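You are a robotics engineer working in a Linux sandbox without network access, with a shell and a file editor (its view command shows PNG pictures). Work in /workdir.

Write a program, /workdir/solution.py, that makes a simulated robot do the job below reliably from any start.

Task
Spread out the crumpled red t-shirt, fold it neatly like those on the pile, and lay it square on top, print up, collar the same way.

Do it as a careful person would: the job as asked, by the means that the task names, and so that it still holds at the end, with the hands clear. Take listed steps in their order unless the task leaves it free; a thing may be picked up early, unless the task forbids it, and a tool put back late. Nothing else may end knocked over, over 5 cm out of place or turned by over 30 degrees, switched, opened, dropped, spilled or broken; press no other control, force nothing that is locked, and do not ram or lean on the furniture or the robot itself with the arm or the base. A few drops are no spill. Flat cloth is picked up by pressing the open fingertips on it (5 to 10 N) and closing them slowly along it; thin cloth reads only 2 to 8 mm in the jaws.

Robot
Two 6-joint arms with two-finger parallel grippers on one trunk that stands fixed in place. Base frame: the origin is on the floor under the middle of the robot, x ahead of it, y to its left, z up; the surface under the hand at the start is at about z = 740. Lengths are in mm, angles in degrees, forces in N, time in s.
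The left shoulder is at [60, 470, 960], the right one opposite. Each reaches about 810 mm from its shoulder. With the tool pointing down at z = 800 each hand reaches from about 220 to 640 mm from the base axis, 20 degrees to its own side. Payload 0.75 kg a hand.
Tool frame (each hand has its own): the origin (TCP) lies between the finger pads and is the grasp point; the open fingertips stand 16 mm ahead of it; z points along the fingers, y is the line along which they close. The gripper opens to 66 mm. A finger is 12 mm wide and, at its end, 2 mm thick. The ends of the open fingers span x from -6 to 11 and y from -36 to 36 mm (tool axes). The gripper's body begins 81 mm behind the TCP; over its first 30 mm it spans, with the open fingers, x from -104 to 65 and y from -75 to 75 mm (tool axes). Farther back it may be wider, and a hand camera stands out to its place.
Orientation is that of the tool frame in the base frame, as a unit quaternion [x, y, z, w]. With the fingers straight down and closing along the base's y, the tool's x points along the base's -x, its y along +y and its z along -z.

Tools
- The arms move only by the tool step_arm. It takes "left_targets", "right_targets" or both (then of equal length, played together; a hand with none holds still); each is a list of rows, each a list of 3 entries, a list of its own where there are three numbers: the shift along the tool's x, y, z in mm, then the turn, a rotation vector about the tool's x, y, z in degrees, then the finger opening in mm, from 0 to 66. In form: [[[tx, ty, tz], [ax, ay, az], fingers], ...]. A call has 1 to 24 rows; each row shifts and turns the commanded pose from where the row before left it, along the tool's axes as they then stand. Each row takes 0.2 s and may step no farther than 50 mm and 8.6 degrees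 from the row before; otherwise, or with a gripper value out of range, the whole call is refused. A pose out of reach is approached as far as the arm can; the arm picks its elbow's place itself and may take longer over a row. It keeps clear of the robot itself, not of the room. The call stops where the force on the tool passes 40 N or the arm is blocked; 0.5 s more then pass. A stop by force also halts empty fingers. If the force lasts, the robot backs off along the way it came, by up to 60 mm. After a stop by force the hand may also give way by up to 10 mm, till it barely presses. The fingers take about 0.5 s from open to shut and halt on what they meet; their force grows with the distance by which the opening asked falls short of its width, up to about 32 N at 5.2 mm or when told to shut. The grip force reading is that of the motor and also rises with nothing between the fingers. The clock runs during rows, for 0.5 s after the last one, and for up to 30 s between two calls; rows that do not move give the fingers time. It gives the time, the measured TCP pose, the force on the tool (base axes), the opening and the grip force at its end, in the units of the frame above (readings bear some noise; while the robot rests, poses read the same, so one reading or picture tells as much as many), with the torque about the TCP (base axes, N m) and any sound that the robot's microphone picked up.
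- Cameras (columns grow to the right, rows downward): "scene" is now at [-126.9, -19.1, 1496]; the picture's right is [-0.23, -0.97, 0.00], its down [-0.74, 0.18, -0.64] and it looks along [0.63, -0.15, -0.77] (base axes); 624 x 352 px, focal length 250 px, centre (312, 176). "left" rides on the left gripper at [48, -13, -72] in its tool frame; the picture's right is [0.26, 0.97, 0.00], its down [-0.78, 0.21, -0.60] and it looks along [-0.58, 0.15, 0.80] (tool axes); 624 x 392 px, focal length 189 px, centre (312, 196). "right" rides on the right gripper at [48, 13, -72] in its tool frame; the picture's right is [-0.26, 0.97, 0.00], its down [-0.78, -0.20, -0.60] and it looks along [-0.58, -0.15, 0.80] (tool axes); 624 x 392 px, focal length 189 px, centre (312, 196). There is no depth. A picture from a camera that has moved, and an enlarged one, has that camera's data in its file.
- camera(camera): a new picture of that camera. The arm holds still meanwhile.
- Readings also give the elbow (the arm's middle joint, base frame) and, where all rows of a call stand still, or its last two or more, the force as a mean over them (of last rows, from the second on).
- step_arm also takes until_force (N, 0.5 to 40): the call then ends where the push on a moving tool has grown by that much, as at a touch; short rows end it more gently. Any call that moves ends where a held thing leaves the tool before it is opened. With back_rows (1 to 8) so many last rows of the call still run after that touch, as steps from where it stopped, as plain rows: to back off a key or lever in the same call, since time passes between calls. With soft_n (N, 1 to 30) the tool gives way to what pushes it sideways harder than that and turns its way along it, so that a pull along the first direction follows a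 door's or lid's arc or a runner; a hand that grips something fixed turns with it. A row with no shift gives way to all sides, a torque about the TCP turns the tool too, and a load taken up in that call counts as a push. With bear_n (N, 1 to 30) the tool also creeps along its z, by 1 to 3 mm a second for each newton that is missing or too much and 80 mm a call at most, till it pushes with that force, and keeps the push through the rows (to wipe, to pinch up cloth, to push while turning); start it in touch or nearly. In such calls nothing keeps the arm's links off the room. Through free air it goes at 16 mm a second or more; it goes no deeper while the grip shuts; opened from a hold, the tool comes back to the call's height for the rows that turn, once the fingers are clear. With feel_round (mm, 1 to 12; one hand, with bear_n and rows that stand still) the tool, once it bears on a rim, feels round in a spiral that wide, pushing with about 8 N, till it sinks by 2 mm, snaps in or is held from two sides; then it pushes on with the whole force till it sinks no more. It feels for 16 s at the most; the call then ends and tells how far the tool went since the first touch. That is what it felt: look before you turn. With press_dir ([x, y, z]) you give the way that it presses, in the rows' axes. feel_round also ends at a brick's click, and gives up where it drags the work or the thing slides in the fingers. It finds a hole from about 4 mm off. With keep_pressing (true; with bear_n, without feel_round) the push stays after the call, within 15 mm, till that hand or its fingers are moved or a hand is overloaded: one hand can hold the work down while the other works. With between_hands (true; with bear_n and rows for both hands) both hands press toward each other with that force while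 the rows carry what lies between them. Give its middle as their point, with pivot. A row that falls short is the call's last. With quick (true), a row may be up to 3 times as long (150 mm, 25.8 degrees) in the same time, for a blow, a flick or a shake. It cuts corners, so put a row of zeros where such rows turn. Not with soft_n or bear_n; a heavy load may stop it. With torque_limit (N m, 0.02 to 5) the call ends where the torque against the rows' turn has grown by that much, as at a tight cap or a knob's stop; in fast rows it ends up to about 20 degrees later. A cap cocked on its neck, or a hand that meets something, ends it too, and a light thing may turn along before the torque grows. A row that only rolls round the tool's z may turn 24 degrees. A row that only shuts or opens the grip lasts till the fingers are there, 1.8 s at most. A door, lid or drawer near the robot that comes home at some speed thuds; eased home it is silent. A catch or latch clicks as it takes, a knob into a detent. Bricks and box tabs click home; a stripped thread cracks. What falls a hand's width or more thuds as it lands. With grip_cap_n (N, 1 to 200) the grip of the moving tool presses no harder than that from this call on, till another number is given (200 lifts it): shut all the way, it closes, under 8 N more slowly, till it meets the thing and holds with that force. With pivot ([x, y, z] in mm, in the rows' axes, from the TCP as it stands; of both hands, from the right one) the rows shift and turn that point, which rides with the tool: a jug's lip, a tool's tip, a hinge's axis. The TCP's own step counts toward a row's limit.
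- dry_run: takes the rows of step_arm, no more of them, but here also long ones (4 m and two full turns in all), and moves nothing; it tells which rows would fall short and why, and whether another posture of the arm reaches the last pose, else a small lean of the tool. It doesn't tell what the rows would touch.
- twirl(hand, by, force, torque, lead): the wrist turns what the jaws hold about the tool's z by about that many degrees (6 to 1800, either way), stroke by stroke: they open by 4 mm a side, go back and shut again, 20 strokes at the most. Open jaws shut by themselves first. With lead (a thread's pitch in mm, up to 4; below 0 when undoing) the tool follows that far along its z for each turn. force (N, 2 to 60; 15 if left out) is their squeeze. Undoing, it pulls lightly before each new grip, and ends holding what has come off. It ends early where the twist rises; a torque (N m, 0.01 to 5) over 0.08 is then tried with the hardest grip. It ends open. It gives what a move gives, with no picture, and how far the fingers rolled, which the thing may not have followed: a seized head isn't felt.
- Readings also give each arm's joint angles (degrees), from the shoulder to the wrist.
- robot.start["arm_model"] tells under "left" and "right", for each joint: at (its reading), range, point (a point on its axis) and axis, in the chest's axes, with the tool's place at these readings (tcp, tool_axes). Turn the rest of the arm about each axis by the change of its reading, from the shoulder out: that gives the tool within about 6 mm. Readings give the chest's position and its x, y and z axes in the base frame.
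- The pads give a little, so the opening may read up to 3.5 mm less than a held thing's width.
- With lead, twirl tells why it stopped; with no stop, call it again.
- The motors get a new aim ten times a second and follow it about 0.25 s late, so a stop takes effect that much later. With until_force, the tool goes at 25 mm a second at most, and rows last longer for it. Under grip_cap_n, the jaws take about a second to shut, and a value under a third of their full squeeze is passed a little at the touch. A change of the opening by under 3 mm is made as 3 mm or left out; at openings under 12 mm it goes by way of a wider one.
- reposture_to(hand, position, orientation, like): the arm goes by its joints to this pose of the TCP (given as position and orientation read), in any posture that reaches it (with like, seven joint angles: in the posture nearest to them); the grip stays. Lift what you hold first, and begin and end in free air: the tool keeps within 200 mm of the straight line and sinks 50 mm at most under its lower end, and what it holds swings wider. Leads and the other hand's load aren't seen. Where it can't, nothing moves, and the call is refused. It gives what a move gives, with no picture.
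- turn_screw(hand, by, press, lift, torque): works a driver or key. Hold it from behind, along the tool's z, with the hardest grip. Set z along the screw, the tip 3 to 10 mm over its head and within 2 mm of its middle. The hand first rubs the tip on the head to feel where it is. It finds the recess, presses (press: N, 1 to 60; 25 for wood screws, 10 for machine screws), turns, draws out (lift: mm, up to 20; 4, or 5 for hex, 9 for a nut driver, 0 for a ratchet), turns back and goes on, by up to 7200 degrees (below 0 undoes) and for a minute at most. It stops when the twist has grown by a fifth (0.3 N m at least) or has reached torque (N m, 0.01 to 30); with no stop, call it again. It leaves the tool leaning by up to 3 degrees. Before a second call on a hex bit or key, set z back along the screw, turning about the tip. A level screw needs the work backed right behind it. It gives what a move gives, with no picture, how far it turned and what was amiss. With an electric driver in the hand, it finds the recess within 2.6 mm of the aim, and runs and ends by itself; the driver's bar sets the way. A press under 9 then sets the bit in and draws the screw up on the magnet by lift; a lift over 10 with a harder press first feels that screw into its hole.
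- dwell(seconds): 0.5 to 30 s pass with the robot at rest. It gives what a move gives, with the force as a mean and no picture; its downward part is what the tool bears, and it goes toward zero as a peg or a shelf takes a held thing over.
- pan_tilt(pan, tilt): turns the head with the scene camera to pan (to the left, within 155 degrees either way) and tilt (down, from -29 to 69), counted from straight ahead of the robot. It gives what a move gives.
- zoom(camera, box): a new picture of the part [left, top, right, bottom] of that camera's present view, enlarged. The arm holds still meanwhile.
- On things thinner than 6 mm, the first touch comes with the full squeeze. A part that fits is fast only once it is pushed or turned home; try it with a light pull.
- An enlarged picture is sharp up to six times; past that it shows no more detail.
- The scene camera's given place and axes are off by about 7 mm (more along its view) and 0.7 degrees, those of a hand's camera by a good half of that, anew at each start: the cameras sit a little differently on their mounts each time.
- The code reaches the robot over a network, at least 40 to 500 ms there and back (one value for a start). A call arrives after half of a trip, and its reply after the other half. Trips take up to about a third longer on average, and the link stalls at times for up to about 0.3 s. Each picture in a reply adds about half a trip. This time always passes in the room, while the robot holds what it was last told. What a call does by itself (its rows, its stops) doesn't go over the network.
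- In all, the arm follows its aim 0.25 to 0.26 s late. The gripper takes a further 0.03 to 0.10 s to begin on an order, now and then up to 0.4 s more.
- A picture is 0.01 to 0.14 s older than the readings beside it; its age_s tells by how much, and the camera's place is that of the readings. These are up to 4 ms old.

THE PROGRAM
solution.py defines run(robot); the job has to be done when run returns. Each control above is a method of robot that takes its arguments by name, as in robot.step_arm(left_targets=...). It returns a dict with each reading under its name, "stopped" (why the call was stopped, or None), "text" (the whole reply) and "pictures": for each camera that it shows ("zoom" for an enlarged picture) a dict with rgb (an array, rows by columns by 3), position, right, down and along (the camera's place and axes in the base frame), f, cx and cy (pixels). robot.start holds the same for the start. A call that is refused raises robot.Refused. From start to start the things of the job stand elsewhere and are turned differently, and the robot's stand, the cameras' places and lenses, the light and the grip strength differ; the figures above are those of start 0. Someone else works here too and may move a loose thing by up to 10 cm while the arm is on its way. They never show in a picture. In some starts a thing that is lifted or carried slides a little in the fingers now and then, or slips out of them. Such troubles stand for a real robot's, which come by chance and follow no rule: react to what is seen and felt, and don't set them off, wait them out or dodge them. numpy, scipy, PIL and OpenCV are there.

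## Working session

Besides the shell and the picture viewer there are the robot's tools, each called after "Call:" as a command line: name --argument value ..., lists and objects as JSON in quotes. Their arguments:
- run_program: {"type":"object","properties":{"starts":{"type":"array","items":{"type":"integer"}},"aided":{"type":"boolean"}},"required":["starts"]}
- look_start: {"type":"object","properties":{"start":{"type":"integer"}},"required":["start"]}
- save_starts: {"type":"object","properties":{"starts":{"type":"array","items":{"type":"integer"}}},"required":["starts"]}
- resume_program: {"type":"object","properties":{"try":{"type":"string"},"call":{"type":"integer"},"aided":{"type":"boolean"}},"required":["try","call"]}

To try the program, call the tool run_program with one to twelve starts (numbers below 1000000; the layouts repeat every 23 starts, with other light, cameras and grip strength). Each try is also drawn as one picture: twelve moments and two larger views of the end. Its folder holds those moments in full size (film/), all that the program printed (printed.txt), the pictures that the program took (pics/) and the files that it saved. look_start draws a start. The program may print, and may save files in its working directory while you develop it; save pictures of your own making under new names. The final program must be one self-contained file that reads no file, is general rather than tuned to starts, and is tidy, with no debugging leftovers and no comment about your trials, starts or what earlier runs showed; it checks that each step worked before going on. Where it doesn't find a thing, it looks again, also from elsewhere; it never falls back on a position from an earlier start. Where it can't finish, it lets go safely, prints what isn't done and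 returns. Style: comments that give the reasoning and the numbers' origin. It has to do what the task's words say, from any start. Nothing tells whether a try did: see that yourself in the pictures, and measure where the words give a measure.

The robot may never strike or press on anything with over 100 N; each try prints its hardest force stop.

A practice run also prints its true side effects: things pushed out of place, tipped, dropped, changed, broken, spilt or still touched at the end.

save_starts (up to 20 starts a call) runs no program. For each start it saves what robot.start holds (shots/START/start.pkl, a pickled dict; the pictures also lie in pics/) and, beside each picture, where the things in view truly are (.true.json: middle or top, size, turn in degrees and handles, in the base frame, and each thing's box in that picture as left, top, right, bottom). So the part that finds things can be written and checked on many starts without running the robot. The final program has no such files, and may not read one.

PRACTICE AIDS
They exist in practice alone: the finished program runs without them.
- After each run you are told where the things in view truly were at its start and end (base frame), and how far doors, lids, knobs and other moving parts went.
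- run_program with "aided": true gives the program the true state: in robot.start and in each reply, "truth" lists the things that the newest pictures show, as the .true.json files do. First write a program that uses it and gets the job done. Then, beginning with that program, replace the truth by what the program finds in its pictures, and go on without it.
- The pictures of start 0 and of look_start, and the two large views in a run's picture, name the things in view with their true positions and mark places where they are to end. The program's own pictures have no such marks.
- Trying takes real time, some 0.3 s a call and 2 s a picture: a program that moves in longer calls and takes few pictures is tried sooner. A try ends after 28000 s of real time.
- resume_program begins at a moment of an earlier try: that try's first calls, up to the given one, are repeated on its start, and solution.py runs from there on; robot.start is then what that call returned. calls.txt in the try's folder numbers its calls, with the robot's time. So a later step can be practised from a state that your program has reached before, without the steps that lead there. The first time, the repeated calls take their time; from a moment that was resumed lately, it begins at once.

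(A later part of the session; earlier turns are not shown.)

```bash
cd /workdir; sed -n 1,370p src/c_job.py
```

```text
# ---------------------------------------------------------------- looking and handling

WORK_BOX = [200, -270, TABLE], [740, 380, TABLE + 20]
PILE_BOX = [190, -560, TABLE], [640, -110, PILE_TOP + 30]
WHOLE_BOX = [190, -560, TABLE], [790, 520, PILE_TOP]


class Worker:
    """The robot's eye and hands, and what it can do with cloth."""

    def __init__(self, robot):
        self.robot, self.arms = robot, Arms(robot)
        self.fix = Rot.identity()
        self.view = None

    def turn_head(self, pan=0, tilt=45):
        self.robot.pan_tilt(pan=pan, tilt=tilt)
        self.view = Picture(self.robot.camera(camera='scene')['pictures']['scene'])

    def zoom(self, low, high):
        """An enlarged picture of the box between two corners."""
        pixels = self.view.project(np.array(np.meshgrid(*zip(low, high))).reshape(3, -1).T)
        size = vec(self.view.rgb.shape[1::-1])
        box = vec(np.clip(pixels.min(0), 0, size - 20), np.clip(pixels.max(0), 20, size))
        return Picture(self.robot.zoom(camera='scene', box=box.astype(int).tolist())['pictures']['zoom'], self.fix)

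    def search(self, what, find, box):
        """What find makes of a picture of the box; failing that, of the whole table with the head turned about."""
        found = find(self.zoom(*box))
        if found is None:
            for pan, tilt in ((0, 45), (-25, 52), (25, 52), (0, 62)):
                self.turn_head(pan, tilt)
                found = find(self.zoom(*WHOLE_BOX))
                if found is not None:
                    break
            self.turn_head()
        if found is None:
            raise Setback('%s is not in sight' % what)
        return found

    def find_shirt(self, height=TABLE + 4, box=WORK_BOX):
        def find(picture):
            sight = Sight(picture, height)
            return sight if area(sight.mask) > 0.1 * FLAT_AREA and not sight.cut_off else None

        return self.search('the red shirt', find, box)

    def glance(self, height=TABLE + 4, box=WORK_BOX):
        """As much of the shirt as shows past the hands."""
        sight = Sight(self.zoom(*box), height)
        if not sight.mask.any():
            raise Setback('the red shirt is hidden')
        return sight

    def calibrate(self):
        """Make the scene camera and the hands agree, by showing it the shut fingertips from the side."""
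        arms = self.arms
        box = [250, -230, TABLE], [640, 230, TABLE + 100]
        empty = self.zoom(*box)
        shown = []
        for x in (310, 560, 400, 480):
            arms.move(*({hand: Goal(vec(x, 80 * SIDE[hand], z), attitude(-80 * SIDE[hand], 42), 0) for hand in HANDS}
                        for z in (870, 835)))
            picture = self.zoom(*box)
            for hand in HANDS:
                pixel = find_fingertip(picture, empty, arms.tip(hand), arms.rot(hand))
                if pixel is not None:
                    shown.append((hand, arms.tip(hand) - picture.place, picture.ray(pixel)))
            if all(sum(whose == hand for whose, _, _ in shown) >= 2 for hand in HANDS):
                break
        if {whose for whose, _, _ in shown} == set(HANDS):
            # What the hands have in common is the camera's error; their own errors change with the posture.
            self.fix = Rot.align_vectors([sum(unit(read) for _, read, _ in shown)], [sum(ray for _, _, ray in shown)])[0]
        LOG('calibrated', len(shown), self.fix.as_rotvec(degrees=True).round(2))  #DEV
        self.step_aside()

    def step_aside(self, *hands):
        """Up and apart first: hands that lean toward each other would meet if they were set upright there."""
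        tips = {hand: self.arms.asked[hand].tip for hand in hands or HANDS}
        self.arms.move({hand: Goal(tip + [0, 0, np.clip(830 - tip[2], 0, 90)]) for hand, tip in tips.items()},
                       {hand: Goal(vec(tip[0], tip[1] + 60 * SIDE[hand], max(tip[2], 890))) for hand, tip in tips.items()},
                       {hand: self.arms.aside(hand) for hand in tips})

    def pinch(self, goals, sight, gap=36, thick=3, inward=0, least=0.45):
        """Pinch the cloth at each hand's goal; a hand that gets less than least tries again, wider and further in."""
        arms = self.arms
        if any(goal is None for goal in goals.values()):
            raise Spoilt('a hand does not reach the place to pinch')
        for attempt in range(3):
            arms.move({hand: Goal(goal.tip + [0, 0, 100], goal.rot, gap) for hand, goal in goals.items()},
                      {hand: Goal(goal.tip + [0, 0, 45 + (gap > 60) * 15]) for hand, goal in goals.items()})
            if attempt == 0 and area(opened(self.glance(sight.height).mask & (sight.depth < -14), 3)) > 900:
                raise Setback('the shirt has been moved')
            self.press_and_shut(goals, gap, thick, inward)
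            goals = {hand: goal._replace(tip=goal.tip + vec(9 * sight.inward(goal.tip[:2]), 0))
                     for hand, goal in goals.items() if arms.gap(hand) < (0.45 if attempt else least)}
            if not goals:
                return
            gap = min(gap + 8, 66)
            arms.move({hand: Goal(gap=gap) for hand in goals})
        raise Setback('the fingers get no hold of the cloth')

    def press_and_shut(self, goals, gap, thick, inward):
        """Press the open fingertips with about 7 N on cloth so thick and shut them, moving inward by so much meanwhile."""
        arms = self.arms
        # Of jaws that lean sideways one finger touches first, and the hand has to sink by as much while they shut.
        sink = {hand: abs(goal.rot.apply([0, gap / 2, 0])[2]) for hand, goal in goals.items()}
        # The joints' lag stays as it is while the hands go on sinking, and their friction reads as 3 to 5 N from below.
        friction = {hand: max(arms.upward_force(hand), 3) for hand in goals}
        give = {hand: arms.give(hand) for hand in goals}
        arms.move({hand: Goal(goal.tip - arms.lag(hand) + [0, 0, sink[hand] + thick - 3 * give[hand]]) for hand, goal in goals.items()},
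                  step=25)
        for _ in range(6):
            push = {hand: arms.upward_force(hand) - friction[hand] for hand in goals}
            deeper = {hand: arms.asked[hand].tip - [0, 0, np.clip((7 - push[hand]) * give[hand] + 2 * (push[hand] < 2), -8, 12)]
                      for hand in goals}
            if min(push.values()) > 2.5:
                break
            arms.move({hand: Goal(tip) for hand, tip in deeper.items()})
        wait = {hand: Goal() for hand in goals}
        arms.move({hand: Goal(tip) for hand, tip in deeper.items()},
                  {hand: Goal(tip - [0, inward * SIDE[hand], sink[hand] + 1], gap=0) for hand, tip in deeper.items()}, wait)
        for _ in range(2):       # the jaws begin late at times, and creep through a thick bunch
            if not all(arms.has_shut(hand) for hand in goals):
                arms.move(wait)

    def carry(self, *ways, step=45):
        self.arms.move(*ways, step=step)
        for hand in ways[-1]:
            if not self.arms.holds(hand):
                raise Setback('the cloth has slipped from the %s hand' % hand)

    def steer(self, *ways, step=35):
        """Carry through the ways one by one, each time allowing for the lag that the one before ended with."""
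        for way in ways:
            self.carry({hand: goal._replace(tip=goal.tip - np.clip(self.arms.lag(hand), -25, 25)) for hand, goal in way.items()},
                       step=step)

    def turn_over(self, paths, drop):
        """Carry each hand's pinch along an arc from one point to another, ending drop above the table."""
        def at(hand, angle):
            (begin, end), part = paths[hand], (1 - np.cos(angle)) / 2
            # A little flatter than a half circle, so that the flap never gets taut and pulls at the rest.
            height = max(0.34 * np.linalg.norm(end - begin), 30) * np.sin(angle) + drop * angle / np.pi
            return Goal(vec(begin + part * (end - begin), TABLE + height), self.arms.asked[hand].rot)

        self.carry(*({hand: at(hand, angle) for hand in paths} for angle in np.linspace(0, np.pi, 7)[1:]), step=35)

    def let_go(self, *hands):
        self.arms.move({hand: Goal(gap=30) for hand in hands})
        self.step_aside(*hands)

    def wipe_off(self, wipes, gap=24):
        """Let go on the move: the cloth's end stands upright in the jaws, and the trailing finger lays it flat."""
        tips = {hand: self.arms.asked[hand].tip for hand in wipes}
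        try:
            self.arms.move(*({hand: Goal(tips[hand] + vec(part * wipes[hand], up), gap=gap) for hand in wipes}
                             for part, up in ((0.05, 0), (0.2, 0), (0.55, 0), (1, 0), (1.1, 40))))
        except Setback:          # a wipe that the other arm cuts short does no harm
            self.arms.move({hand: Goal(gap=gap) for hand in wipes})
        self.step_aside(*wipes)


def pair(x, y, z, span, square=False):
    """Both hands abreast in the air, span apart; if square, closing along x and leaning straight ahead."""
    def goal(hand, ahead):
        tip = [ahead, y + SIDE[hand] * span / 2, z]
        return in_air(hand, tip, -90 * SIDE[hand], toward=0) if square else in_air(hand, tip)

    reached = min(goal(hand, x).tip[0] for hand in HANDS)
    return {hand: goal(hand, reached) for hand in HANDS}


def facing(frame, span, v, z, yaw):
    """Both hands side by side over a frame that heads away from the robot, each turned by yaw toward the other."""
    return {hand: in_air(hand, vec(frame.place(SIDE[hand] * span / 2, v), z), frame.heading - yaw * SIDE[hand],
                         lean=22, toward=frame.heading - 0.8 * yaw * SIDE[hand]) for hand in HANDS}


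def astride(frame, us, v, z, slack=0):
    """Both hands at their u and this v of such a frame, but nearer each other by slack, closing across it.

    Leaning apart keeps their 150 mm rails clear and the outer fingers low. Any more, the right rail would meet the pile.
    """
    return {hand: Goal(vec(frame.place(us[hand] - SIDE[hand] * slack / 2, v), z), attitude(frame.heading, lean, frame.heading + toward))
            for hand, lean, toward in ((LEFT, 35, -55), (RIGHT, 24, 66))}


# ---------------------------------------------------------------- the job

GRIP_U, GRIP_V = 146, 372            # where the shoulders are pinched: by the seams, 18 mm inside their edge
LENGTH = 415                         # from the hem to the shoulders, where these are folded
FOLD = 86                            # the side folds' distance from the middle line; they end up some 5 mm wider
MIDDLE = 38                          # y of the work: both arms reach well there, and the pile can come near
ROOM = PILE_SIZE[0] / 2 + 12 + SLEEVE_TIP[0]     # from the pile's middle to that of a spread shirt beside it


class Job(Worker):
    def __init__(self, robot):
        super().__init__(robot)
        self.home = self.pile = None     # the pile's frame where it belongs, and where it was last seen
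        self.near = self.middle = 0      # where the table begins in x, and the y along which the work is done
        self.line = None                 # the shirt's frame: from the middle of its hem toward the robot
        self.gathered = []               # where the fingers have left the cloth in a bunch, which only looks like a corner
        self.hem_half = None             # the outline of the packet's lower half, in the packet's frame
        self.laid = False                # whether the shirt has been put on the pile
        self.riding = None               # its frame there, as last seen
        self.restarts = 0

    def demand(self, met, what):
        """Begin anew if the shirt is not as it should be; after two new beginnings, make the best of it."""
        LOG('demand', what, met)  #DEV
        if not met and self.restarts < 2:
            raise Spoilt(what)

    def prepare(self):
        self.turn_head()
        self.step_aside()
        self.calibrate()
        self.near = find_near_edge(self.find_shirt())
        self.home = self.look_at_pile()
        LOG('pile', self.pile.origin, self.pile.heading, 'near', self.near); dump(self)  #DEV

    # ------------------------------------------------------------ the pile

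    def look_at_pile(self, pushed=False):
        before = self.pile
        if self.laid:
            packet = self.look_on_pile()[1]      # the shirt hides the pile and rides on it
            self.pile, self.riding = self.pile.carried(self.riding, packet), packet
        else:
            self.pile = self.search('the pile', find_pile, PILE_BOX)
        if before and not pushed and np.linalg.norm(self.pile.origin - before.origin) > 40:
            # Someone else has moved it, so its place has moved too.
            self.home = Frame(self.home.origin + self.pile.origin - before.origin, self.home.heading)
        LOG('pile at', self.pile.origin.round(), round(self.pile.heading))  #DEV
        return self.pile

    def push_pile(self, across, along, heading):
        """Shift the pile so far and turn it to a heading: both open fingers push on a side of its bottom shirt."""
        arms, pile, sign = self.arms, self.pile, np.sign(across)

        def at(part, clear, z):
            frame = Frame(pile.place(part * across, part * along), pile.heading + part * wrap(heading - pile.heading))
            # On the line of the push through the pile's middle, so that it does not turn away.
            point = frame.place(-sign * (NEAT_SIZE[0] / 2 + clear), -along / abs(across) * NEAT_SIZE[0] / 2)
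            # Leaning keeps the gripper's body off the pile; much more, and a tip that touches the table would jam.
            return {RIGHT: Goal(vec(point, z), attitude(frame.heading + 90 * sign, 18), 66)}

        # That shirt is only 21 thick, so the tips feel for the table, and their height is kept from stretch to stretch.
        arms.move(at(0, 45, 900), at(0, 40, TABLE + 60), at(0, 26, TABLE + 22))
        arms.feel_down(RIGHT, 32)
        z = min(arms.tip(RIGHT)[2], TABLE + 9) + 5
        LOG('touch', arms.tip(RIGHT).round(), arms.upward_force(RIGHT), arms.reading['stopped'] and arms.reading['stopped'][:18])  #DEV
        arms.move(at(0, 22, z + 4), at(0, 4, z + 4), step=16)
        for part in np.linspace(0, 1, int(abs(across) / 40) + 2)[1:]:
            LOG('pushed', arms.tip(RIGHT).round(), arms.lag(RIGHT).round(), arms.upward_force(RIGHT))  #DEV
            z += 3 * (arms.upward_force(RIGHT) > 6)
            arms.move(at(part, 0, z - np.clip(arms.lag(RIGHT)[2], -8, 0)), step=16)
        LOG('pushed', arms.tip(RIGHT).round(), arms.lag(RIGHT).round(), arms.upward_force(RIGHT))  #DEV
        arms.move(at(1, 26, z + 14), at(1, 45, z + 40), at(1, 50, 900), {RIGHT: arms.aside(RIGHT)})

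    def move_pile(self, goal, slack_across, slack_along=np.inf):
        """Push the pile till it is near a frame. Pushes go across it, slanting by up to 30 degrees."""
        slant = np.tan(np.radians(30))
        for _ in range(4):
            across, along = self.pile.local(goal.origin)
            if abs(across) < slack_across and abs(along) < slack_along and abs(wrap(goal.heading - self.pile.heading)) < 20:
                return
            if abs(along) > slack_along + slant * abs(across):       # a zigzag: out to the right, and back
                across = min(across, max((across - abs(along) / slant) / 2 - 10, -80))
            across += np.copysign(5, across)         # the fingers trail by as much
            try:
                self.push_pile(across, np.clip(along, -slant * abs(across), slant * abs(across)), goal.heading)
            except Setback:
                self.step_aside(RIGHT)
            self.look_at_pile(pushed=True)

    def bring_pile(self, y):
        """Bring the pile to this y and toward the x that suits: farther out the left hand is short of it, and
        nearer the hands would meet the robot's plate."""
        self.move_pile(Frame([np.clip(self.pile.origin[0], 345, 400), y], 0), 14)

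    def take_off_pile(self):
        """If the shirt has come to lie on the pile, lift it straight off and put it on the table."""
        sight = self.find_shirt(PILE_TOP + 12, WHOLE_BOX)
        above = PLAN[(sight.depth > 14) & (abs(self.pile.local(PLAN)) < PILE_SIZE / 2 - 15).all(2)]
        if len(above):
            point = above[np.argmax(self.pile.local(above) @ [-1, 1])]
            self.pinch({RIGHT: Goal(vec(point, PILE_TOP), attitude(0))}, sight, thick=12)
            self.carry({RIGHT: in_air(RIGHT, vec(self.pile.origin, PILE_TOP + 470))})
        self.laid, self.riding = False, None
        if len(above):
            self.set_down()

    def make_room(self):
        """The pile has to stand a sleeve's length to the right of where the work is done."""
        self.look_at_pile()
        if self.pile.origin[1] > MIDDLE + 14 - ROOM:
            self.bring_pile(min(self.home.origin[1], MIDDLE - ROOM))
        self.middle = max(self.pile.origin[1] + ROOM, MIDDLE)

    # ------------------------------------------------------------ spreading out

    def spread_out(self):
        """Work on the shirt till it lies flat and print down, with its collar toward the robot.

        Whatever trails when the shirt is laid down comes to lie flat, and gives the holds for the next lay.
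        """
        self.take_off_pile()
        self.make_room()
        lays = 0
        for _ in range(8):
            sight = self.find_shirt()
            seams = sight.find_seams()
            LOG('spread', seams and {h: p.round() for h, p in seams.items()}, 'area', round(area(sight.mask) / FLAT_AREA, 2), 'print', area(sight.printed))  #DEV
            if seams and area(sight.printed) > 600:
                # Print up. Taken by a sleeve with the hand from the other side, it comes out the other way round.
                tips = {hand: 1.4 * seams[OTHER[hand]] - 0.4 * seams[hand] for hand in HANDS}
                hand = min(HANDS, key=lambda each: np.linalg.norm(tips[each] - SHOULDER[each][:2]))
                self.shake_out(sight, hand, self.nearest_reached(hand, sight, tips[hand]))
                lays = 0
            elif self.lies_flat(sight, lenient=lays >= 2):
                return
            elif seams and lays < 3 and all(self.shoulder_goals(sight, seams).values()):
                self.lay_by_shoulders(sight, seams)
                lays += 1
            else:
                self.shake_out(sight, *self.sharpest_corner(sight))
                lays = 0
        raise Setback('the shirt does not come to lie flat')

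    def lies_flat(self, sight, lenient=True):
        """Whether the shirt lies straight in its place and shows all its length and width; notes its middle line."""
        if area(sight.mask) < 0.86 * FLAT_AREA or area(sight.printed) > 600:
            return False
        body, neck = sight.find_body(), sight.find_neck()
        low, high = sight.sides(body, (40, 70, 100)), sight.sides(body, (160, 180, 200))
        up = unit(neck.mean(0) - low.mean(0))
        line = self.line = Frame(sight.edge(low.mean(0), -up), bearing(up))
        u, v = line.local(outline(sight.mask)).T
        # Length, width at the hem and at the chest, and the shorter sleeve.
        shown = v.max(), np.linalg.norm(low[0] - low[1]), np.linalg.norm(high[0] - high[1]), min(u.max(), -u.min())
        # Out of its place, turned, bent at the chest, and twisted at the neck.
        amiss = (line.place(0, 200)[1] - self.middle, wrap(line.heading - 180), line.local(high.mean(0))[0],
                 wrap(bearing(neck[0] - neck[1]) + 90 - line.heading))
        LOG('line', line.origin.round(), round(line.heading, 1), 'shown', np.round(shown), 'amiss', np.round(amiss, 1))  #DEV
        least, most = ((395, 280, 280, 190), (50, 13, 18, 15)) if lenient else ((400, 290, 290, 205), (40, 9, 12, 12))
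        return np.all(np.greater(shown, least)) and np.all(np.abs(amiss) < most)

    def nearest_reached(self, hand, sight, point):
        """The point just inside the shirt's outline that is nearest to this one, of those that the hand reaches."""
        edge = outline(sight.mask)
        for each in edge[np.argsort(np.linalg.norm(edge - point, axis=1))][::4]:
            if on_table(hand, each):
                return each + 14 * sight.inward(each)
        raise Setback('the shirt is out of reach')

    def sharpest_corner(self, sight):
        """A hand and the point for it to pinch: folds are round, so a sharp corner is likely the shirt's own."""
        edge, blunt = sight.corners()
        # The pile hides the table for 60 mm behind it, and the fingers need room beside it.
        free = (abs(self.pile.local(edge) - [0, 25]) > NEAT_SIZE / 2 + [35, 60]).any(1) & (edge[:, 0] > self.near)
        for spot in self.gathered:
            free &= np.linalg.norm(edge - spot, axis=1) > 80
        for hand in HANDS if edge[:, 1].mean() > -130 else HANDS[::-1]:
            for index in np.argsort(blunt + np.linalg.norm(edge - SHOULDER[hand][:2], axis=1) / 8000)[:len(edge) // 2]:
                point = edge[index] + 16 * sight.inward(edge[index])
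```

```bash
cd /workdir; sed -n 370,730p src/c_job.py; cat src/dev_log.py exp/full.py
```

```text
                point = edge[index] + 16 * sight.inward(edge[index])
                if free[index] and on_table(hand, point):
                    return hand, point
        raise Setback('the shirt is out of reach')

    def take_lowest_end(self, hand):
        """Hang the shirt from this hand, lower it sideways so that its lowest end trails, and pinch that with the other.

        Gives whether it hung as long as it does from a corner.
        """
        side, other = SIDE[hand], OTHER[hand]
        x, y = max(365, self.near + 110), 10 - 85 * side
        top = TABLE + 560                # the diagonal is 520 long, so from here all hangs free
        for lowering in range(2):
            self.carry({hand: in_air(hand, self.arms.tip(hand) + [0, 0, 150])}, {hand: in_air(hand, [x, y, top])})
            # The way is shallow where the end touches down, or it would roll under.
            self.carry(*({hand: in_air(hand, [x, y + side * on, top - down])} for on, down in ((50, 25), (170, 85), (265, 190))))
            sight = self.glance()
            edge, blunt = sight.corners()
            trail = np.where(edge[:, 0] < x + 135, 265 + side * (y - edge[:, 1]), 0)
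            LOG('trail', trail.max())  #DEV
            if trail.max() > 135:
                break
            top -= min(195 - trail.max(), 120)       # it hangs shorter, and has to be lowered from further down
        # Of that end a sharp corner is taken, and rather on the far side, where the hanging part is not in the way.
        corner = edge[np.argmax(np.where(trail > trail.max() - 100, trail + 0.6 * edge[:, 0] - 700 * blunt, -np.inf))]
        self.pinch({other: on_table(other, corner + 19 * sight.inward(corner))}, sight, 40)
        return lowering == 0 and trail.max() > 165

    def shake_out(self, sight, hand, point):
        """Lay the shirt out by a diagonal.

        Hung from a corner, its lowest end is the opposite one. Hung from any other point, the lowest end is
        some corner at least, and the hands change over.
        """
        self.gathered.append(point)
        self.pinch({hand: on_table(hand, point)}, sight)
        self.gathered.clear()
        for changes_left in (2, 1, 0):
            if self.take_lowest_end(hand) or not changes_left:
                break
            self.carry({hand: in_air(hand, vec(self.arms.tip(hand)[:2], TABLE + 140))})
            self.let_go(hand)
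            hand = OTHER[hand]
        y = self.middle + 30
        span = self.stretch(y)
        # The shirt now hangs 300 deep. Laid away from the robot, its neck trails and comes to lie print down.
        self.carry(*(pair(x, y, TABLE + up, span) for x, up in ((325, 365), (355, 335), (580, 85), (620, 25))))
        self.gathered += [self.arms.tip(each)[:2] for each in HANDS]
        self.let_go(*HANDS)

    def stretch(self, y):
        """Raise both hands and part them till the cloth between them is nearly straight; gives their distance."""
        x = 520
        span = np.linalg.norm(self.arms.tip(LEFT) - self.arms.tip(RIGHT))
        self.carry(pair(450, y, 1090, span - 20), pair(x, y, 1140, span))
        zs, ys = np.meshgrid(np.arange(1220, 700, -CELL), np.arange(-300, 420, CELL), indexing='ij')
        for _ in range(2):
            upright = self.zoom([x, -250, TABLE], [x, 380, 1200]).sample(np.dstack([np.full_like(ys, x), ys, zs]))
            mask = largest(opened(is_red(upright), 1))
            between = (abs(ys[0] - y) < span / 8) & mask.any(0)
            if not between.any():
                raise Setback('the shirt is not seen hanging')
            sag = np.mean([self.arms.tip(hand)[2] for hand in HANDS]) - np.median(zs[mask.argmax(0), 0][between])
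            slack = 8 * max(sag, 0) ** 2 / (3 * span)     # a parabola's length beyond its chord
            LOG('span', span, 'sag', sag, 'slack', slack)  #DEV
            if slack < 12 or span >= 490:
                break
            span = min(span + 0.9 * slack, 490)
            self.carry(pair(x, y, 1140, span))
        return span

    @staticmethod
    def shoulder_goals(sight, seams):
        """Each hand's goal at a shoulder, closing along the shirt."""
        up = bearing(seams[LEFT] - seams[RIGHT]) + 90
        return {hand: on_table(hand, sight.within(seams[hand] + (GRIP_V - SEAM[1]) * direction(up), 15), up + 90 * SIDE[hand])
                for hand in HANDS}

    def lay_by_shoulders(self, sight, seams):
        """Hang the shirt from its shoulders and lay it toward the robot, so that the hem trails flat."""
        goals = self.shoulder_goals(sight, seams)
        self.pinch(goals, sight, 34)
        self.gathered.clear()
        end = max(self.near + 50, 304)       # the collar stands 55 beyond the pinches and has to land on the table

        def at(ahead, up, lean=0):
            hands = pair(end + ahead, self.middle, TABLE + up, 2 * GRIP_U + 8, square=True)
            return {hand: goal._replace(rot=attitude(-90 * SIDE[hand], lean, 180)) if lean else goal for hand, goal in hands.items()}

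        self.carry({hand: Goal(goal.tip + [20, 0, 120]) for hand, goal in goals.items()}, at(150, GRIP_V + 52))
        SNAP(self, (400, -250, 740), (500, 380, 1200))  #DEV
        # Turning back without a pause swings the hem out behind, so that it does not roll under as it lands.
        # At the end the fingers point at the robot, which holds the collar up till it is let go.
        self.carry(at(GRIP_V, GRIP_V + 24), at(GRIP_V - 50, GRIP_V - 41), at(150, 135, 5), at(60, 50, 25), at(20, 24, 32), at(0, 15, 32))
        SNAP(self, *WORK_BOX)  #DEV
        self.let_go(*HANDS)

    # ------------------------------------------------------------ folding

    def fold_sleeves(self):
        """Carry each sleeve's tip across the back till its shoulder is folded at FOLD; the side comes along."""
        sight = self.find_shirt()
        if not self.lies_flat(sight):
            raise Spoilt('the shirt does not lie flat')
        line = self.line
        edge = line.local(outline(sight.mask))
        # The line heads for the robot, so the left hand's side is that of negative u.
        tips = {hand: edge[np.argmax(edge @ [-SIDE[hand], 0.15])] + [20 * SIDE[hand], -3] for hand in HANDS}
        self.pinch({hand: on_table(hand, line.place(*tips[hand]), line.heading + 180) for hand in HANDS}, sight, 40)
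        for hand, lowest in zip(HANDS, (17, 23)):      # any lower, the fingers drag the layers beneath along
            sign = -SIDE[hand]
            outward = sign * line.axes[0]
            u, v = tips[hand] * [sign, 1]
            if v > 280:          # a sleeve that has merely swung about its seam straightens half way as it is carried
                straight = SEAM + unit(SLEEVE_TIP - SEAM) * min(np.hypot(u - SEAM[0], v - SEAM[1]), 116) - [10, 9]
                u, v = (vec(u, v) + straight) / 2
            # The tip's mirror image, less the 25 mm that the jaws gather and 15 more, since a fold cannot be let out
            # again; 12 toward the collar keeps the side straight.
            self.turn_over({hand: (line.place(*tips[hand]), line.place(sign * (2 * FOLD + 40 - u), v + 12))}, lowest + 20)
            sight = self.glance(TABLE + 8)
            across, shoulder = (sign * line.local(sight.sides(line, range(330, 385, 10)))[:, 0])[::-sign]
            armpit = max(sign * line.local(sight.edge(line.place(0, v), outward))[0] for v in range(215, 265, 10))
            if armpit < shoulder - 35:       # hidden by the arm
                armpit = shoulder
            # The first fold pulls the whole shirt 4 mm its way; the second has to give the right width.
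            wanted = FOLD - 4 if hand == LEFT else across + 2 * FOLD
            # A fold follows its tip half way. Toward the collar the tip pulls at the armpit, else at the shoulder.
            excess = np.clip(vec(shoulder, armpit) - wanted, -4, 32)
            shift = -(excess @ [1.2, 0.8]) * outward + np.clip(excess @ [-1.6, 1.6], -28, 12) * line.axes[1]
            LOG('fold at', across, shoulder, armpit, 'shift', (shift @ line.axes.T).round(), 'more', excess @ [1.2, 0.8])  #DEV
            place = self.arms.asked[hand].tip[:2]
            self.carry({hand: Goal(vec(place + 0.75 * shift, TABLE + lowest + 14))}, {hand: Goal(vec(place + shift, TABLE + lowest))}, step=25)
            self.wipe_off({hand: -38 * outward})

    def look_at_strip(self):
        """The shirt with its sides folded in, and its outline in the frame of its middle line."""
        sight = self.find_shirt(TABLE + 8)
        top, low = (sight.sides(self.line, vs).mean(0) for vs in ((300, 330, 360), (100, 140, 180)))
        # A hem that flares unevenly feigns a turn of up to 4 degrees.
        turn = wrap(bearing(top - low) - self.line.heading)
        heading = self.line.heading + turn - np.clip(turn, -4, 4)
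        self.line = Frame(sight.edge(top - 230 * direction(heading), -direction(heading)), heading)
        edge = self.line.local(outline(sight.mask))
        strip(sight, self.line); LOG('strip', self.line.origin.round(), round(self.line.heading, 1), 'length', edge[:, 1].max().round(), 'top', abs(edge[edge[:, 1] > 200, 0]).max().round(), 'all', abs(edge[:, 0]).max().round())  #DEV
        if edge[:, 1].max() < 360 or abs(edge[edge[:, 1] > 200, 0]).max() > 125:
            raise Spoilt('the sides are not folded in')
        return sight, edge

    def tuck_hem(self):
        """The sleeves' pull fades toward the hem and leaves it too wide: bring its flaps further in.

        The hands take turns, as their rails would meet over the middle.
        """
        sight, edge = self.look_at_strip()
        for hand, allowed in ((LEFT, 98), (RIGHT, 98), (LEFT, 103), (RIGHT, 103)):
            line, sign, hem = self.line, -SIDE[hand], edge[edge[:, 1] < 85]
            width, v = hem[np.argmax(sign * hem[:, 0])] * [sign, 1]
            LOG('hem', hand, width, v)  #DEV
            if width > 112 and width + v > 158:
                # The corner has been dragged up along the table, not turned over. Its place is nearer the hem.
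                corner = line.place(sign * width, v)
                begin, v = line.local(corner + 19 * sight.inward(corner)) * [sign, 1]
                end, down, yaw, gap, wipe = 53, 18, line.heading + 180, 38, 28
            elif width > allowed:
                # A narrow flap lies on top: it is taken by its middle, and its edge follows after 22 mm.
                begin, v = width - 0.6 * (HEM[0] - width), 42
                end, down, yaw, gap, wipe = max(begin - (width - FOLD - 4) - 22, 22), 0, line.heading + 90 * SIDE[hand], 30, 0
            else:
                continue
            path = [self.reached_along(hand, line, sign * u, max(each, 20)) for u, each in ((begin, v), (end, v - down))]
            self.pinch({hand: on_table(hand, path[0], yaw)}, sight, gap)
            self.turn_over({hand: path}, 14)
            self.wipe_off({hand: -sign * wipe * line.axes[0]})
            sight, edge = self.look_at_strip()

    @staticmethod
    def reached_along(hand, line, u, v):
        """The place at u and v of the middle line's frame, moved toward the robot as far as the hand's reach asks."""
        places = line.place(u, v + np.arange(0, 80, 4))
        return next((place for place in places if on_table(hand, place)), places[-1])

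    def fold_in_half(self):
        """Bring the shoulders over the hem, and so far beyond it that the packet is as long as those on the pile."""
        sight, edge = self.look_at_strip()
        self.demand(abs(edge[:, 0]).max() < 108, 'the sides are not folded in neatly')
        line = self.line
        # Pinch 16 mm inside each corner of the shoulders, clear of the stiff neckband.
        points = {hand: sight.edge(side + 16 * SIDE[hand] * line.axes[0], line.axes[1]) - 16 * line.axes[1]
                  for hand, side in zip(HANDS, sight.sides(line, range(335, 375, 8))[::-1])}
        # The fingers close across the corner, and point at the robot so far that the rails clear its plate.
        short = max(max(250, self.near + 12) - min(point[0] for point in points.values()), 0)
        points = {hand: point - short * line.axes[1] for hand, point in points.items()}
        self.pinch({hand: on_table(hand, points[hand], line.heading + 55 * SIDE[hand], 28) for hand in HANDS}, sight, 35, thick=14)
        span = np.linalg.norm(points[LEFT] - points[RIGHT])
        here = Frame((points[LEFT] + points[RIGHT]) / 2, line.heading + 180)
        # The hem has to come to x = 575 for the hands to reach past it; lifting alone draws it in by 30.
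        back = np.clip(line.origin[0] - 605, 0, here.origin[0] - 210)
        lifted = Frame(here.place(0, -back), here.heading)
        self.carry(facing(here, span - 12, -0.3 * back, TABLE + 80, 120), facing(lifted, span - 14, 0, TABLE + 125, 112))
        sight = self.glance(TABLE + 6)
        # What still lies on the table has swung after the hands, and the top half is laid along it.
        far = here.local(line.origin)[1] - back - 30
        there = Frame(sight.sides(here, far - vec(60, 75, 90)).mean(0), here.heading)
        hem = np.mean([there.local(sight.edge(there.place(u, 0), there.axes[1]))[1] for u in (-55, 0, 55)])
        # The top half gets half of what the shoulders pass the hem by; the bend and the hem's sliding along take 20.
        end = hem + 2 * (NEAT_SIZE[1] - 16) - LENGTH - short
        LOG('length', 'back', back, 'hem', there.place(0, hem), 'end', there.place(0, end), 'heading', here.heading, there.heading)  #DEV
        # Lower than 110 the sleeves drag and bunch up; much higher they swing out sideways. The way down is an
        # arc about the fold, since a top half that still slid forward would take the bottom half along.
        for ahead, up, yaw in ((0.75 * (end - there.local(lifted.origin)[1]), 118, 102), (170, 126, 88), (66, 122, 74), (34, 85, 66), (13, 50, 60), (0, 21, 60)):
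            self.steer(facing(there, span - 2, end - ahead, TABLE + up, yaw))
        self.wipe_off({hand: 38 * there.axes[1] + 6 * SIDE[hand] * there.axes[0] for hand in HANDS})
        self.hem_half = self.look_at_packet()[1].local(outline(sight.mask))

    # ------------------------------------------------------------ onto the pile

    def look_at_packet(self):
        sight = self.find_shirt(TABLE + 13)
        packet, size = fit_box(sight.mask, self.line.heading + 180, 3)
        LOG('packet', packet.origin.round(), round(packet.heading, 1), size.round(), 'out', sticks_out(sight.mask, packet, size), 'print', area(sight.printed))  #DEV
        if abs(size - SEEN_SIZE).max() > 55 or area(sight.printed) < 1500:
            raise Spoilt('the shirt is not folded in half')
        self.demand(abs(size - SEEN_SIZE).max() < 25 and sticks_out(sight.mask, packet, size) < 15, 'the packet is not neat')
        return sight, packet, size

    def fetch_pile(self):
        """Slide the pile as near to the packet as leaves room for the right hand between them."""
        _, packet, size = self.look_at_packet()
        self.look_at_pile()
        self.bring_pile(min(packet.origin[1] - size[0] / 2 - 45 - NEAT_SIZE[0] / 2, -215))

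    def lay_on_pile(self):
        """Carry the packet by both sides of its open end, through all layers, and lay it away from the robot."""
        if self.laid:
            return
        sight, packet, size = self.look_at_packet()
        # The hem lies hidden under the shoulders. The pinches stay 32 short of it and 27 inside the narrower half,
        # so that the outer fingers come down just beside that half's edge. The top half shows alone beyond the hem.
        u, v = self.hem_half.T
        grip = np.clip(min(v[abs(u - each) < 10].max(initial=0) for each in (-45, 45)) - 32, 0, size[1] / 2 - 45)
        tops = packet.local(sight.sides(packet, size[1] / 2 - vec(25, 30, 35)))[:, 0] * [1, -1] + 4
        us = {hand: SIDE[hand] * max((SIDE[hand] * u)[(abs(v - grip) < 6) & (SIDE[hand] * u > 0)].min(initial=top) - 27, 46)
              for hand, top in zip(HANDS, tops)}
        tail = size[1] / 2 + grip
        shape = packet.local(outline(sight.mask))[::2]
        LOG('tail', tail, 'grip', packet.place(0, grip), us, 'tops', tops)  #DEV
        # The top half alone, bunched in the jaws, reads up to 4.5 mm.
        self.pinch(astride(packet, us, grip, TABLE), sight, 66, thick=14, inward=6, least=4.8)
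        us = {hand: packet.local(self.arms.tip(hand)[:2])[0] for hand in HANDS}
        clear = PILE_TOP + tail + 40
        self.carry(*(astride(packet, us, grip - back, z, 8) for back, z in ((10, TABLE + 70), (60, TABLE + 150), (90, clear))), step=30)
        aim = pile = self.pile = find_pile(self.zoom(*PILE_BOX)) or self.pile
        LOG('pile at', self.pile.origin.round(), round(self.pile.heading))  #DEV
        path = (0.97, clear), (0.92, PILE_TOP + tail), (0.45, PILE_TOP + 0.7 * tail), (0.06, PILE_TOP + 50), (0, PILE_TOP + 18)
        # The tail does not lie out fully, so the packet comes out 8 shorter.
        wanted = Frame(pile.place(0, 4), pile.heading)
        # Over so short a span, a few mm of error in the hands turn the packet by several degrees. So its tail is
        # looked at before the hands let go, and if it is off, it is lifted and laid again with a corrected aim.
        for trial in range(3):
            ways = [astride(aim, us, grip - 3 - back * tail, z, 6 * back) for back, z in path]
            self.steer(*ways, step=30)
            lies = self.glance(PILE_TOP + 12, PILE_BOX).locate(shape[shape[:, 1] < grip - 45], pile) or wanted
            miss = abs(wanted.local(lies.place(*CORNERS.T)) - CORNERS).max()
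            LOG('trial', trial, pile.local(lies.origin).round(), round(wrap(lies.heading - pile.heading), 1), 'miss', miss, 'at', [vec(pile.local(self.arms.tip(h)[:2]), self.arms.tip(h)[2] - PILE_TOP).round() for h in HANDS], 'grip', grip)  #DEV
            if miss < 11 + 4 * trial or trial == 2:
                break
            self.carry(*ways[-2::-1], step=30)
            aim = aim.carried(lies, wanted)
        self.laid = True
        self.wipe_off({hand: 40 * SIDE[hand] * pile.axes[0] for hand in HANDS}, 38)

    def look_on_pile(self):
        sight = self.find_shirt(PILE_TOP + 12, PILE_BOX)
        return sight, *fit_box(sight.mask, self.pile.heading, 3)

    def amiss_on_pile(self):
        """What is wrong with the shirt on the pile by the task's measures, if anything."""
        sight, packet, size = self.look_on_pile()
        self.riding = self.riding or packet
        u, v = self.pile.local(outline(sight.mask)).T
        far = self.pile.local(packet.place(0, size[1] / 2))[1]
        edges = vec(u.max(), -u.min(), far, -v.min()) - np.repeat(SEEN_SIZE / 2, 2)
        LOG('on pile', self.pile.local(packet.origin).round(), round(wrap(packet.heading - self.pile.heading), 1), size.round(), 'out', sticks_out(sight.mask, packet, size), 'edges', edges.round())  #DEV
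        if abs(edges).max() > 25 or abs(wrap(packet.heading - self.pile.heading)) > 10:
            return 'the shirt does not lie square on the pile'
        if abs(size - SEEN_SIZE).max() > 25 or sticks_out(sight.mask, packet, size) > 15:
            return 'the shirt on the pile is not folded neatly'
        return None

    def check_on_pile(self):
        amiss = self.amiss_on_pile()
        self.demand(amiss is None, amiss)

    # ------------------------------------------------------------ the whole

    def set_down(self):
        """Lower what is still held onto the middle of the table, and clear the hands."""
        arms = self.arms
        holding = [hand for hand in HANDS if arms.asked[hand].gap == 0 and arms.tip(hand)[2] > TABLE + 70]
        empty = [hand for hand in HANDS if hand not in holding]
        if empty:
            self.let_go(*empty)
        if holding:
            span = np.linalg.norm(arms.tip(LEFT) - arms.tip(RIGHT)) * (len(holding) - 1)
            high = max(TABLE + 250, *(arms.tip(hand)[2] for hand in holding))
            arms.move(*({hand: Goal(vec(x, self.middle + 30 + SIDE[hand] * span / 2, z)) for hand in holding}
                        for x, z in ((520, high), (480, TABLE + 170), (self.near + 110, TABLE + 40))))
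            self.let_go(*holding)

    def attempt(self, step):
        """Run a step; after a setback, clear the hands and give the setback."""
        try:
            step()
            return None
        except (Setback, self.robot.Refused) as setback:
            print('%s: %s' % (step.__name__, setback))
            LOG('SETBACK', step.__name__, setback)  #DEV
            for _ in range(2):
                with suppress(Setback, self.robot.Refused):
                    self.set_down()
                    return setback
            for hand in HANDS:
                with suppress(self.robot.Refused):
                    self.arms.unwind(hand)
            return setback

    def finish(self):
        """Put the pile back in its place and say how the job stands."""
        amiss = self.amiss_on_pile() if self.laid else 'the shirt is not folded and on the pile'
        if not self.laid:
            with suppress(Setback):
                self.look_at_pile()
        self.move_pile(self.home, 16, 28)
        print('Not done: %s.' % amiss if amiss else 'The shirt lies folded on the pile.')
        if np.linalg.norm(self.pile.origin - self.home.origin) > 50:
            print('Not done: the pile is not back in its place.')

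    def do(self):
        steps = [self.prepare, self.spread_out, self.fold_sleeves, self.tuck_hem, self.fold_in_half, self.fetch_pile,
                 self.lay_on_pile, self.check_on_pile]
        stage = setbacks = 0
        while stage < len(steps) and setbacks < 10:
            setback = self.attempt(steps[stage])
            setbacks += setback is not None
            if setback is None:
                stage += 1
            elif isinstance(setback, Spoilt):
                stage, self.restarts = 1, self.restarts + (stage > 1)
        if self.home is None or (self.attempt(self.finish) and self.attempt(self.finish)):
            print('Not done: the job could not be finished.')


def run(robot):
    Job(robot).do()


# ---- dev logging
import time as _time, pickle as _pickle, os as _os
_T=[_time.time()]
def LOG(*a):
    with open('log.txt','a') as f: print(*a,file=f)
class Spy:
    def __init__(s,robot): s.r=robot; s.start=robot.start; s.Refused=robot.Refused; s.n=0; s.clock=robot.start['clock']; s.limit=s.clock+320; s.truth(robot.start)
    def truth(s,r):
        for t in r.get('truth') or []:
            if 'own_corners' in t: s.shirt=t; LOG('     truth',np.array(t['own_corners']).astype(int).tolist(),'neck',np.array(t['neck']).astype(int).tolist(),'open',t['lies_open'],'top',t['top_z'],'centre',t['centre'],'corners',np.array(t['corners']).astype(int).tolist())
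        P=[(np.array(t['centre']).astype(int).tolist(),t['yaw']) for t in sorted(r.get('truth') or [],key=lambda t:-t['centre'][2]) if t['name'].startswith('folded')]
        if P and P!=s.__dict__.get('pile'): s.pile=P; LOG('     green',*P)
    def __getattr__(s,name):
        def call(**kw):
            import sys
            if s.clock>s.limit: raise SystemError('dev time limit')
            r=getattr(s.r,name)(**kw); s.n+=1; s.clock=r.get('clock') or s.clock
            fr=sys._getframe(1); who=[]
            while fr and len(who)<2:
                if fr.f_code.co_name not in('play','move','run','<module>'): who.append(fr.f_code.co_name)
                fr=fr.f_back
            line=f"{s.n} t={r.get('clock','')} real={_time.time()-_T[0]:.0f} {name} {'<'.join(who)}"; _T[0]=_time.time()
            if name=='step_arm':
                for h in HANDS:
                    if h+'_targets' in kw:
                        tip=np.array(r[h+'_position'])+Rot.from_quat(r[h+'_orientation']).apply(TIP)
                        line+=f" | {h[0]} {tip.round().astype(int).tolist()} F{np.round(r[h+'_contact_force']).astype(int).tolist()} gap {r[h+'_finger_gap']}/{r[h+'_grip_force']:.0f} w{np.round(r[h+'_joint angles'][4:]).astype(int).tolist()}"
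                extra=[l for l in r['text'].split('\n') if not l.startswith(('left_','right_','chest','head','clock','stops so far','left joints','right joints'))]
                if extra or r['stopped']: line+=f"\n    !! {r['stopped']} {extra}"
            LOG(line); s.truth(r); return r
        return call
def dump(j): _pickle.dump(dict(fix=j.fix.as_rotvec(),pile=(j.pile.origin,j.pile.heading),near=j.near,middle=j.middle,view=j.view.__dict__),open('state.pkl','wb'))
def restore(robot,run):
    import glob
    d=_pickle.load(open(glob.glob('/workdir/runs/'+run+'*/state.pkl')[0],'rb')); j=Job(robot)
    j.fix=Rot.from_rotvec(d['fix']); j.home=j.pile=Frame(*d['pile']); j.near=d['near']; j.middle=d['middle']; j.view=Picture.__new__(Picture); j.view.__dict__=d['view']
    dump(j); return j
def variant():
    import fcntl
    with open('/workdir/exp/queue','r+') as f:
        fcntl.flock(f,fcntl.LOCK_EX); L=f.read().strip().split('\n'); f.seek(0); f.truncate(); f.write('\n'.join(L[1:]+L[:1])+'\n')
    LOG('variant',L[0]); print(L[0]); return eval('dict('+L[0]+')')
def SNAP(j,low=(200,-520,740),high=(620,200,1050)): j.zoom(low,high)
def strip(s,f,vs=range(20,420,55)): LOG('   widths',[(v,)+tuple(round(f.local(s.edge(f.place(0,v),sg*f.axes[0]))[0]) for sg in(-1,1)) for v in vs])
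def HOVER(j,goals):
    for h,g in goals.items():
        j.robot.camera(camera=h); LOG('hover',h,g.tip.round(1).tolist(),j.arms.tip(h).round(1).tolist())
def run(robot):
    robot=Spy(robot); j=Job(robot); j.restarts=2
    try: j.do()
    except SystemError as e: print(e)
```

```bash
cd /workdir; ls runs | tail -8; grep -n "trial\|on pile\|wipe_off" runs/048_43*/log.txt | tail -12; grep -n "green" runs/048_43*/log.txt | tail -6
```

```text
050_start39
050_start43
050_start45
050_start46
051_start39
051_start43
051_start45
051_start46
grep: runs/048_43*/log.txt: No such file or directory
```

```bash
cd /workdir; python tools/end.py 048_43; cat tools/end.py; cat tools/tr.py
```

```text
# usage: end.py RUN...  last packet on the table, and on the pile
import sys; sys.path.insert(0,'/workdir/tools')
from lib import *
ims=[]
for r in sys.argv[1:]:
    d=glob.glob('/workdir/runs/'+r+'*')[0]
    f=cv2.imread(d+'/film.png')[600:,:,::-1]; z=cv2.imread(sorted(glob.glob(d+'/pics/*zoom.png'))[-1])[...,::-1]
    z=cv2.resize(z,(int(z.shape[1]*400/z.shape[0]),400)); im=np.hstack([z[:,:620],f[:,640:]]).copy(); cv2.putText(im,r,(4,20),0,0.7,(255,255,0),2); ims.append(im)
save('a',np.vstack(ims))
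import sys; sys.path.insert(0,'/workdir/tools'); from looks import *
ims=[]
for run in sys.argv[1:]:
    P=pics(run,'^packet')[-1][0]; O=pics(run,'^on pile'); H=[n for n,l in pics(run,'^pile at') if n>P][0]
    p=pic(run+':'+P); g=S.Sight(p,753); c=S.PLAN[g.mask].mean(0)
    ims.append(Canvas(p,z=753,x0=c[0]-170,x1=c[0]+170,y0=c[1]-160,y1=c[1]+160,k=0.8,label=run+' '+P).im)
    h=pic(run+':'+H).rgb; ims.append(cv2.resize(h,(int(h.shape[1]*425/h.shape[0]),425))[:,:400].copy())
    p=pic(run+':'+O[-1][0]); g=S.Sight(p,814); c=S.PLAN[g.mask].mean(0)
    ims.append(Canvas(p,z=814,x0=c[0]-170,x1=c[0]+170,y0=c[1]-160,y1=c[1]+160,k=0.8,label=run+' '+O[-1][0]).im)
save('a',grid(ims,3))Traceback (most recent call last):
  File "/workdir/tools/end.py", line 6, in <module>
    d=glob.glob('/workdir/runs/'+r+'*')[0]
      ~~~~~~~~~~~~~~~~~~~~~~~~~~~~~~~~~^^^
IndexError: list index out of range
```

```bash
cd /workdir; grep -n "trial\|on pile\|wipe_off" runs/048_start43/log.txt | tail -12; grep -n "green" runs/048_start43/log.txt | tail -6; python tools/tr.py 048_start43
```

```text
163:70 t=122.1 real=8 step_arm wipe_off<tuck_hem | l [649, 65, 777] F[-9, 7, -1] gap 24.0/0 w[-10, 42, 45]
165:71 t=125.8 real=5 step_arm step_aside<wipe_off | l [304, 466, 980] F[8, 0, 1] gap 39.9/0 w[1, 77, 0]
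182:78 t=137.6 real=11 step_arm wipe_off<tuck_hem | r [607, -10, 769] F[14, 10, -6] gap 24.0/0 w[5, 22, -12]
184:79 t=141.3 real=5 step_arm step_aside<wipe_off | r [301, -469, 978] F[6, -1, 0] gap 39.9/0 w[1, 77, -1]
224:95 t=161.8 real=14 step_arm wipe_off<fold_in_half | l [619, 101, 779] F[-7, 4, -4] gap 23.7/0 w[6, 60, -27] | r [629, -60, 784] F[-8, -5, -1] gap 24.0/0 w[12, 47, -36]
226:96 t=165.3 real=6 step_arm step_aside<wipe_off | l [305, 468, 980] F[8, -1, 1] gap 39.6/0 w[0, 77, 0] | r [306, -464, 979] F[7, 0, 1] gap 39.9/0 w[1, 77, 0]
308:trial 0 [-12.  -1.] 6.0 miss 24.819072820664488 at [array([54., 50., 19.]), array([-54.,  51.,  18.])] grip 50.556863280657055
324:trial 1 [0. 9.] -4.5 miss 13.254182814343338 at [array([60., 61., 22.]), array([-47.,  50.,  19.])] grip 50.556863280657055
325:134 t=229.0 real=26 step_arm wipe_off<lay_on_pile | l [468, -116, 825] F[-2, 2, -6] gap 37.8/0 w[-12, 47, 76] | r [520, -311, 842] F[0, 1, -6] gap 37.8/0 w[29, 55, -19]
328:135 t=232.9 real=7 step_arm step_aside<wipe_off | l [303, 469, 985] F[6, 0, 0] gap 40.8/0 w[1, 78, -1] | r [302, -470, 980] F[7, 0, 1] gap 40.8/0 w[1, 77, -1]
332:on pile [11.  7.] -4.5 [199. 205.] out 8.567471760018122 edges [ 28.  -2.   2. -12.]
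336:on pile [12.  7.] -5.0 [199. 205.] out 7.801780214521074 edges [ 28.  -1.   2. -12.]
243:     green [455.0, -242.0, 792.0] -75.0
285:     green [455.0, -238.0, 810.0] -74.0
288:     green [456.0, -232.0, 803.0] -75.0
291:     green [456.0, -235.0, 792.0] -74.0
327:     green [456.0, -228.0, 792.0] -72.0
341:     green [472.0, -276.0, 792.0] -88.0
```

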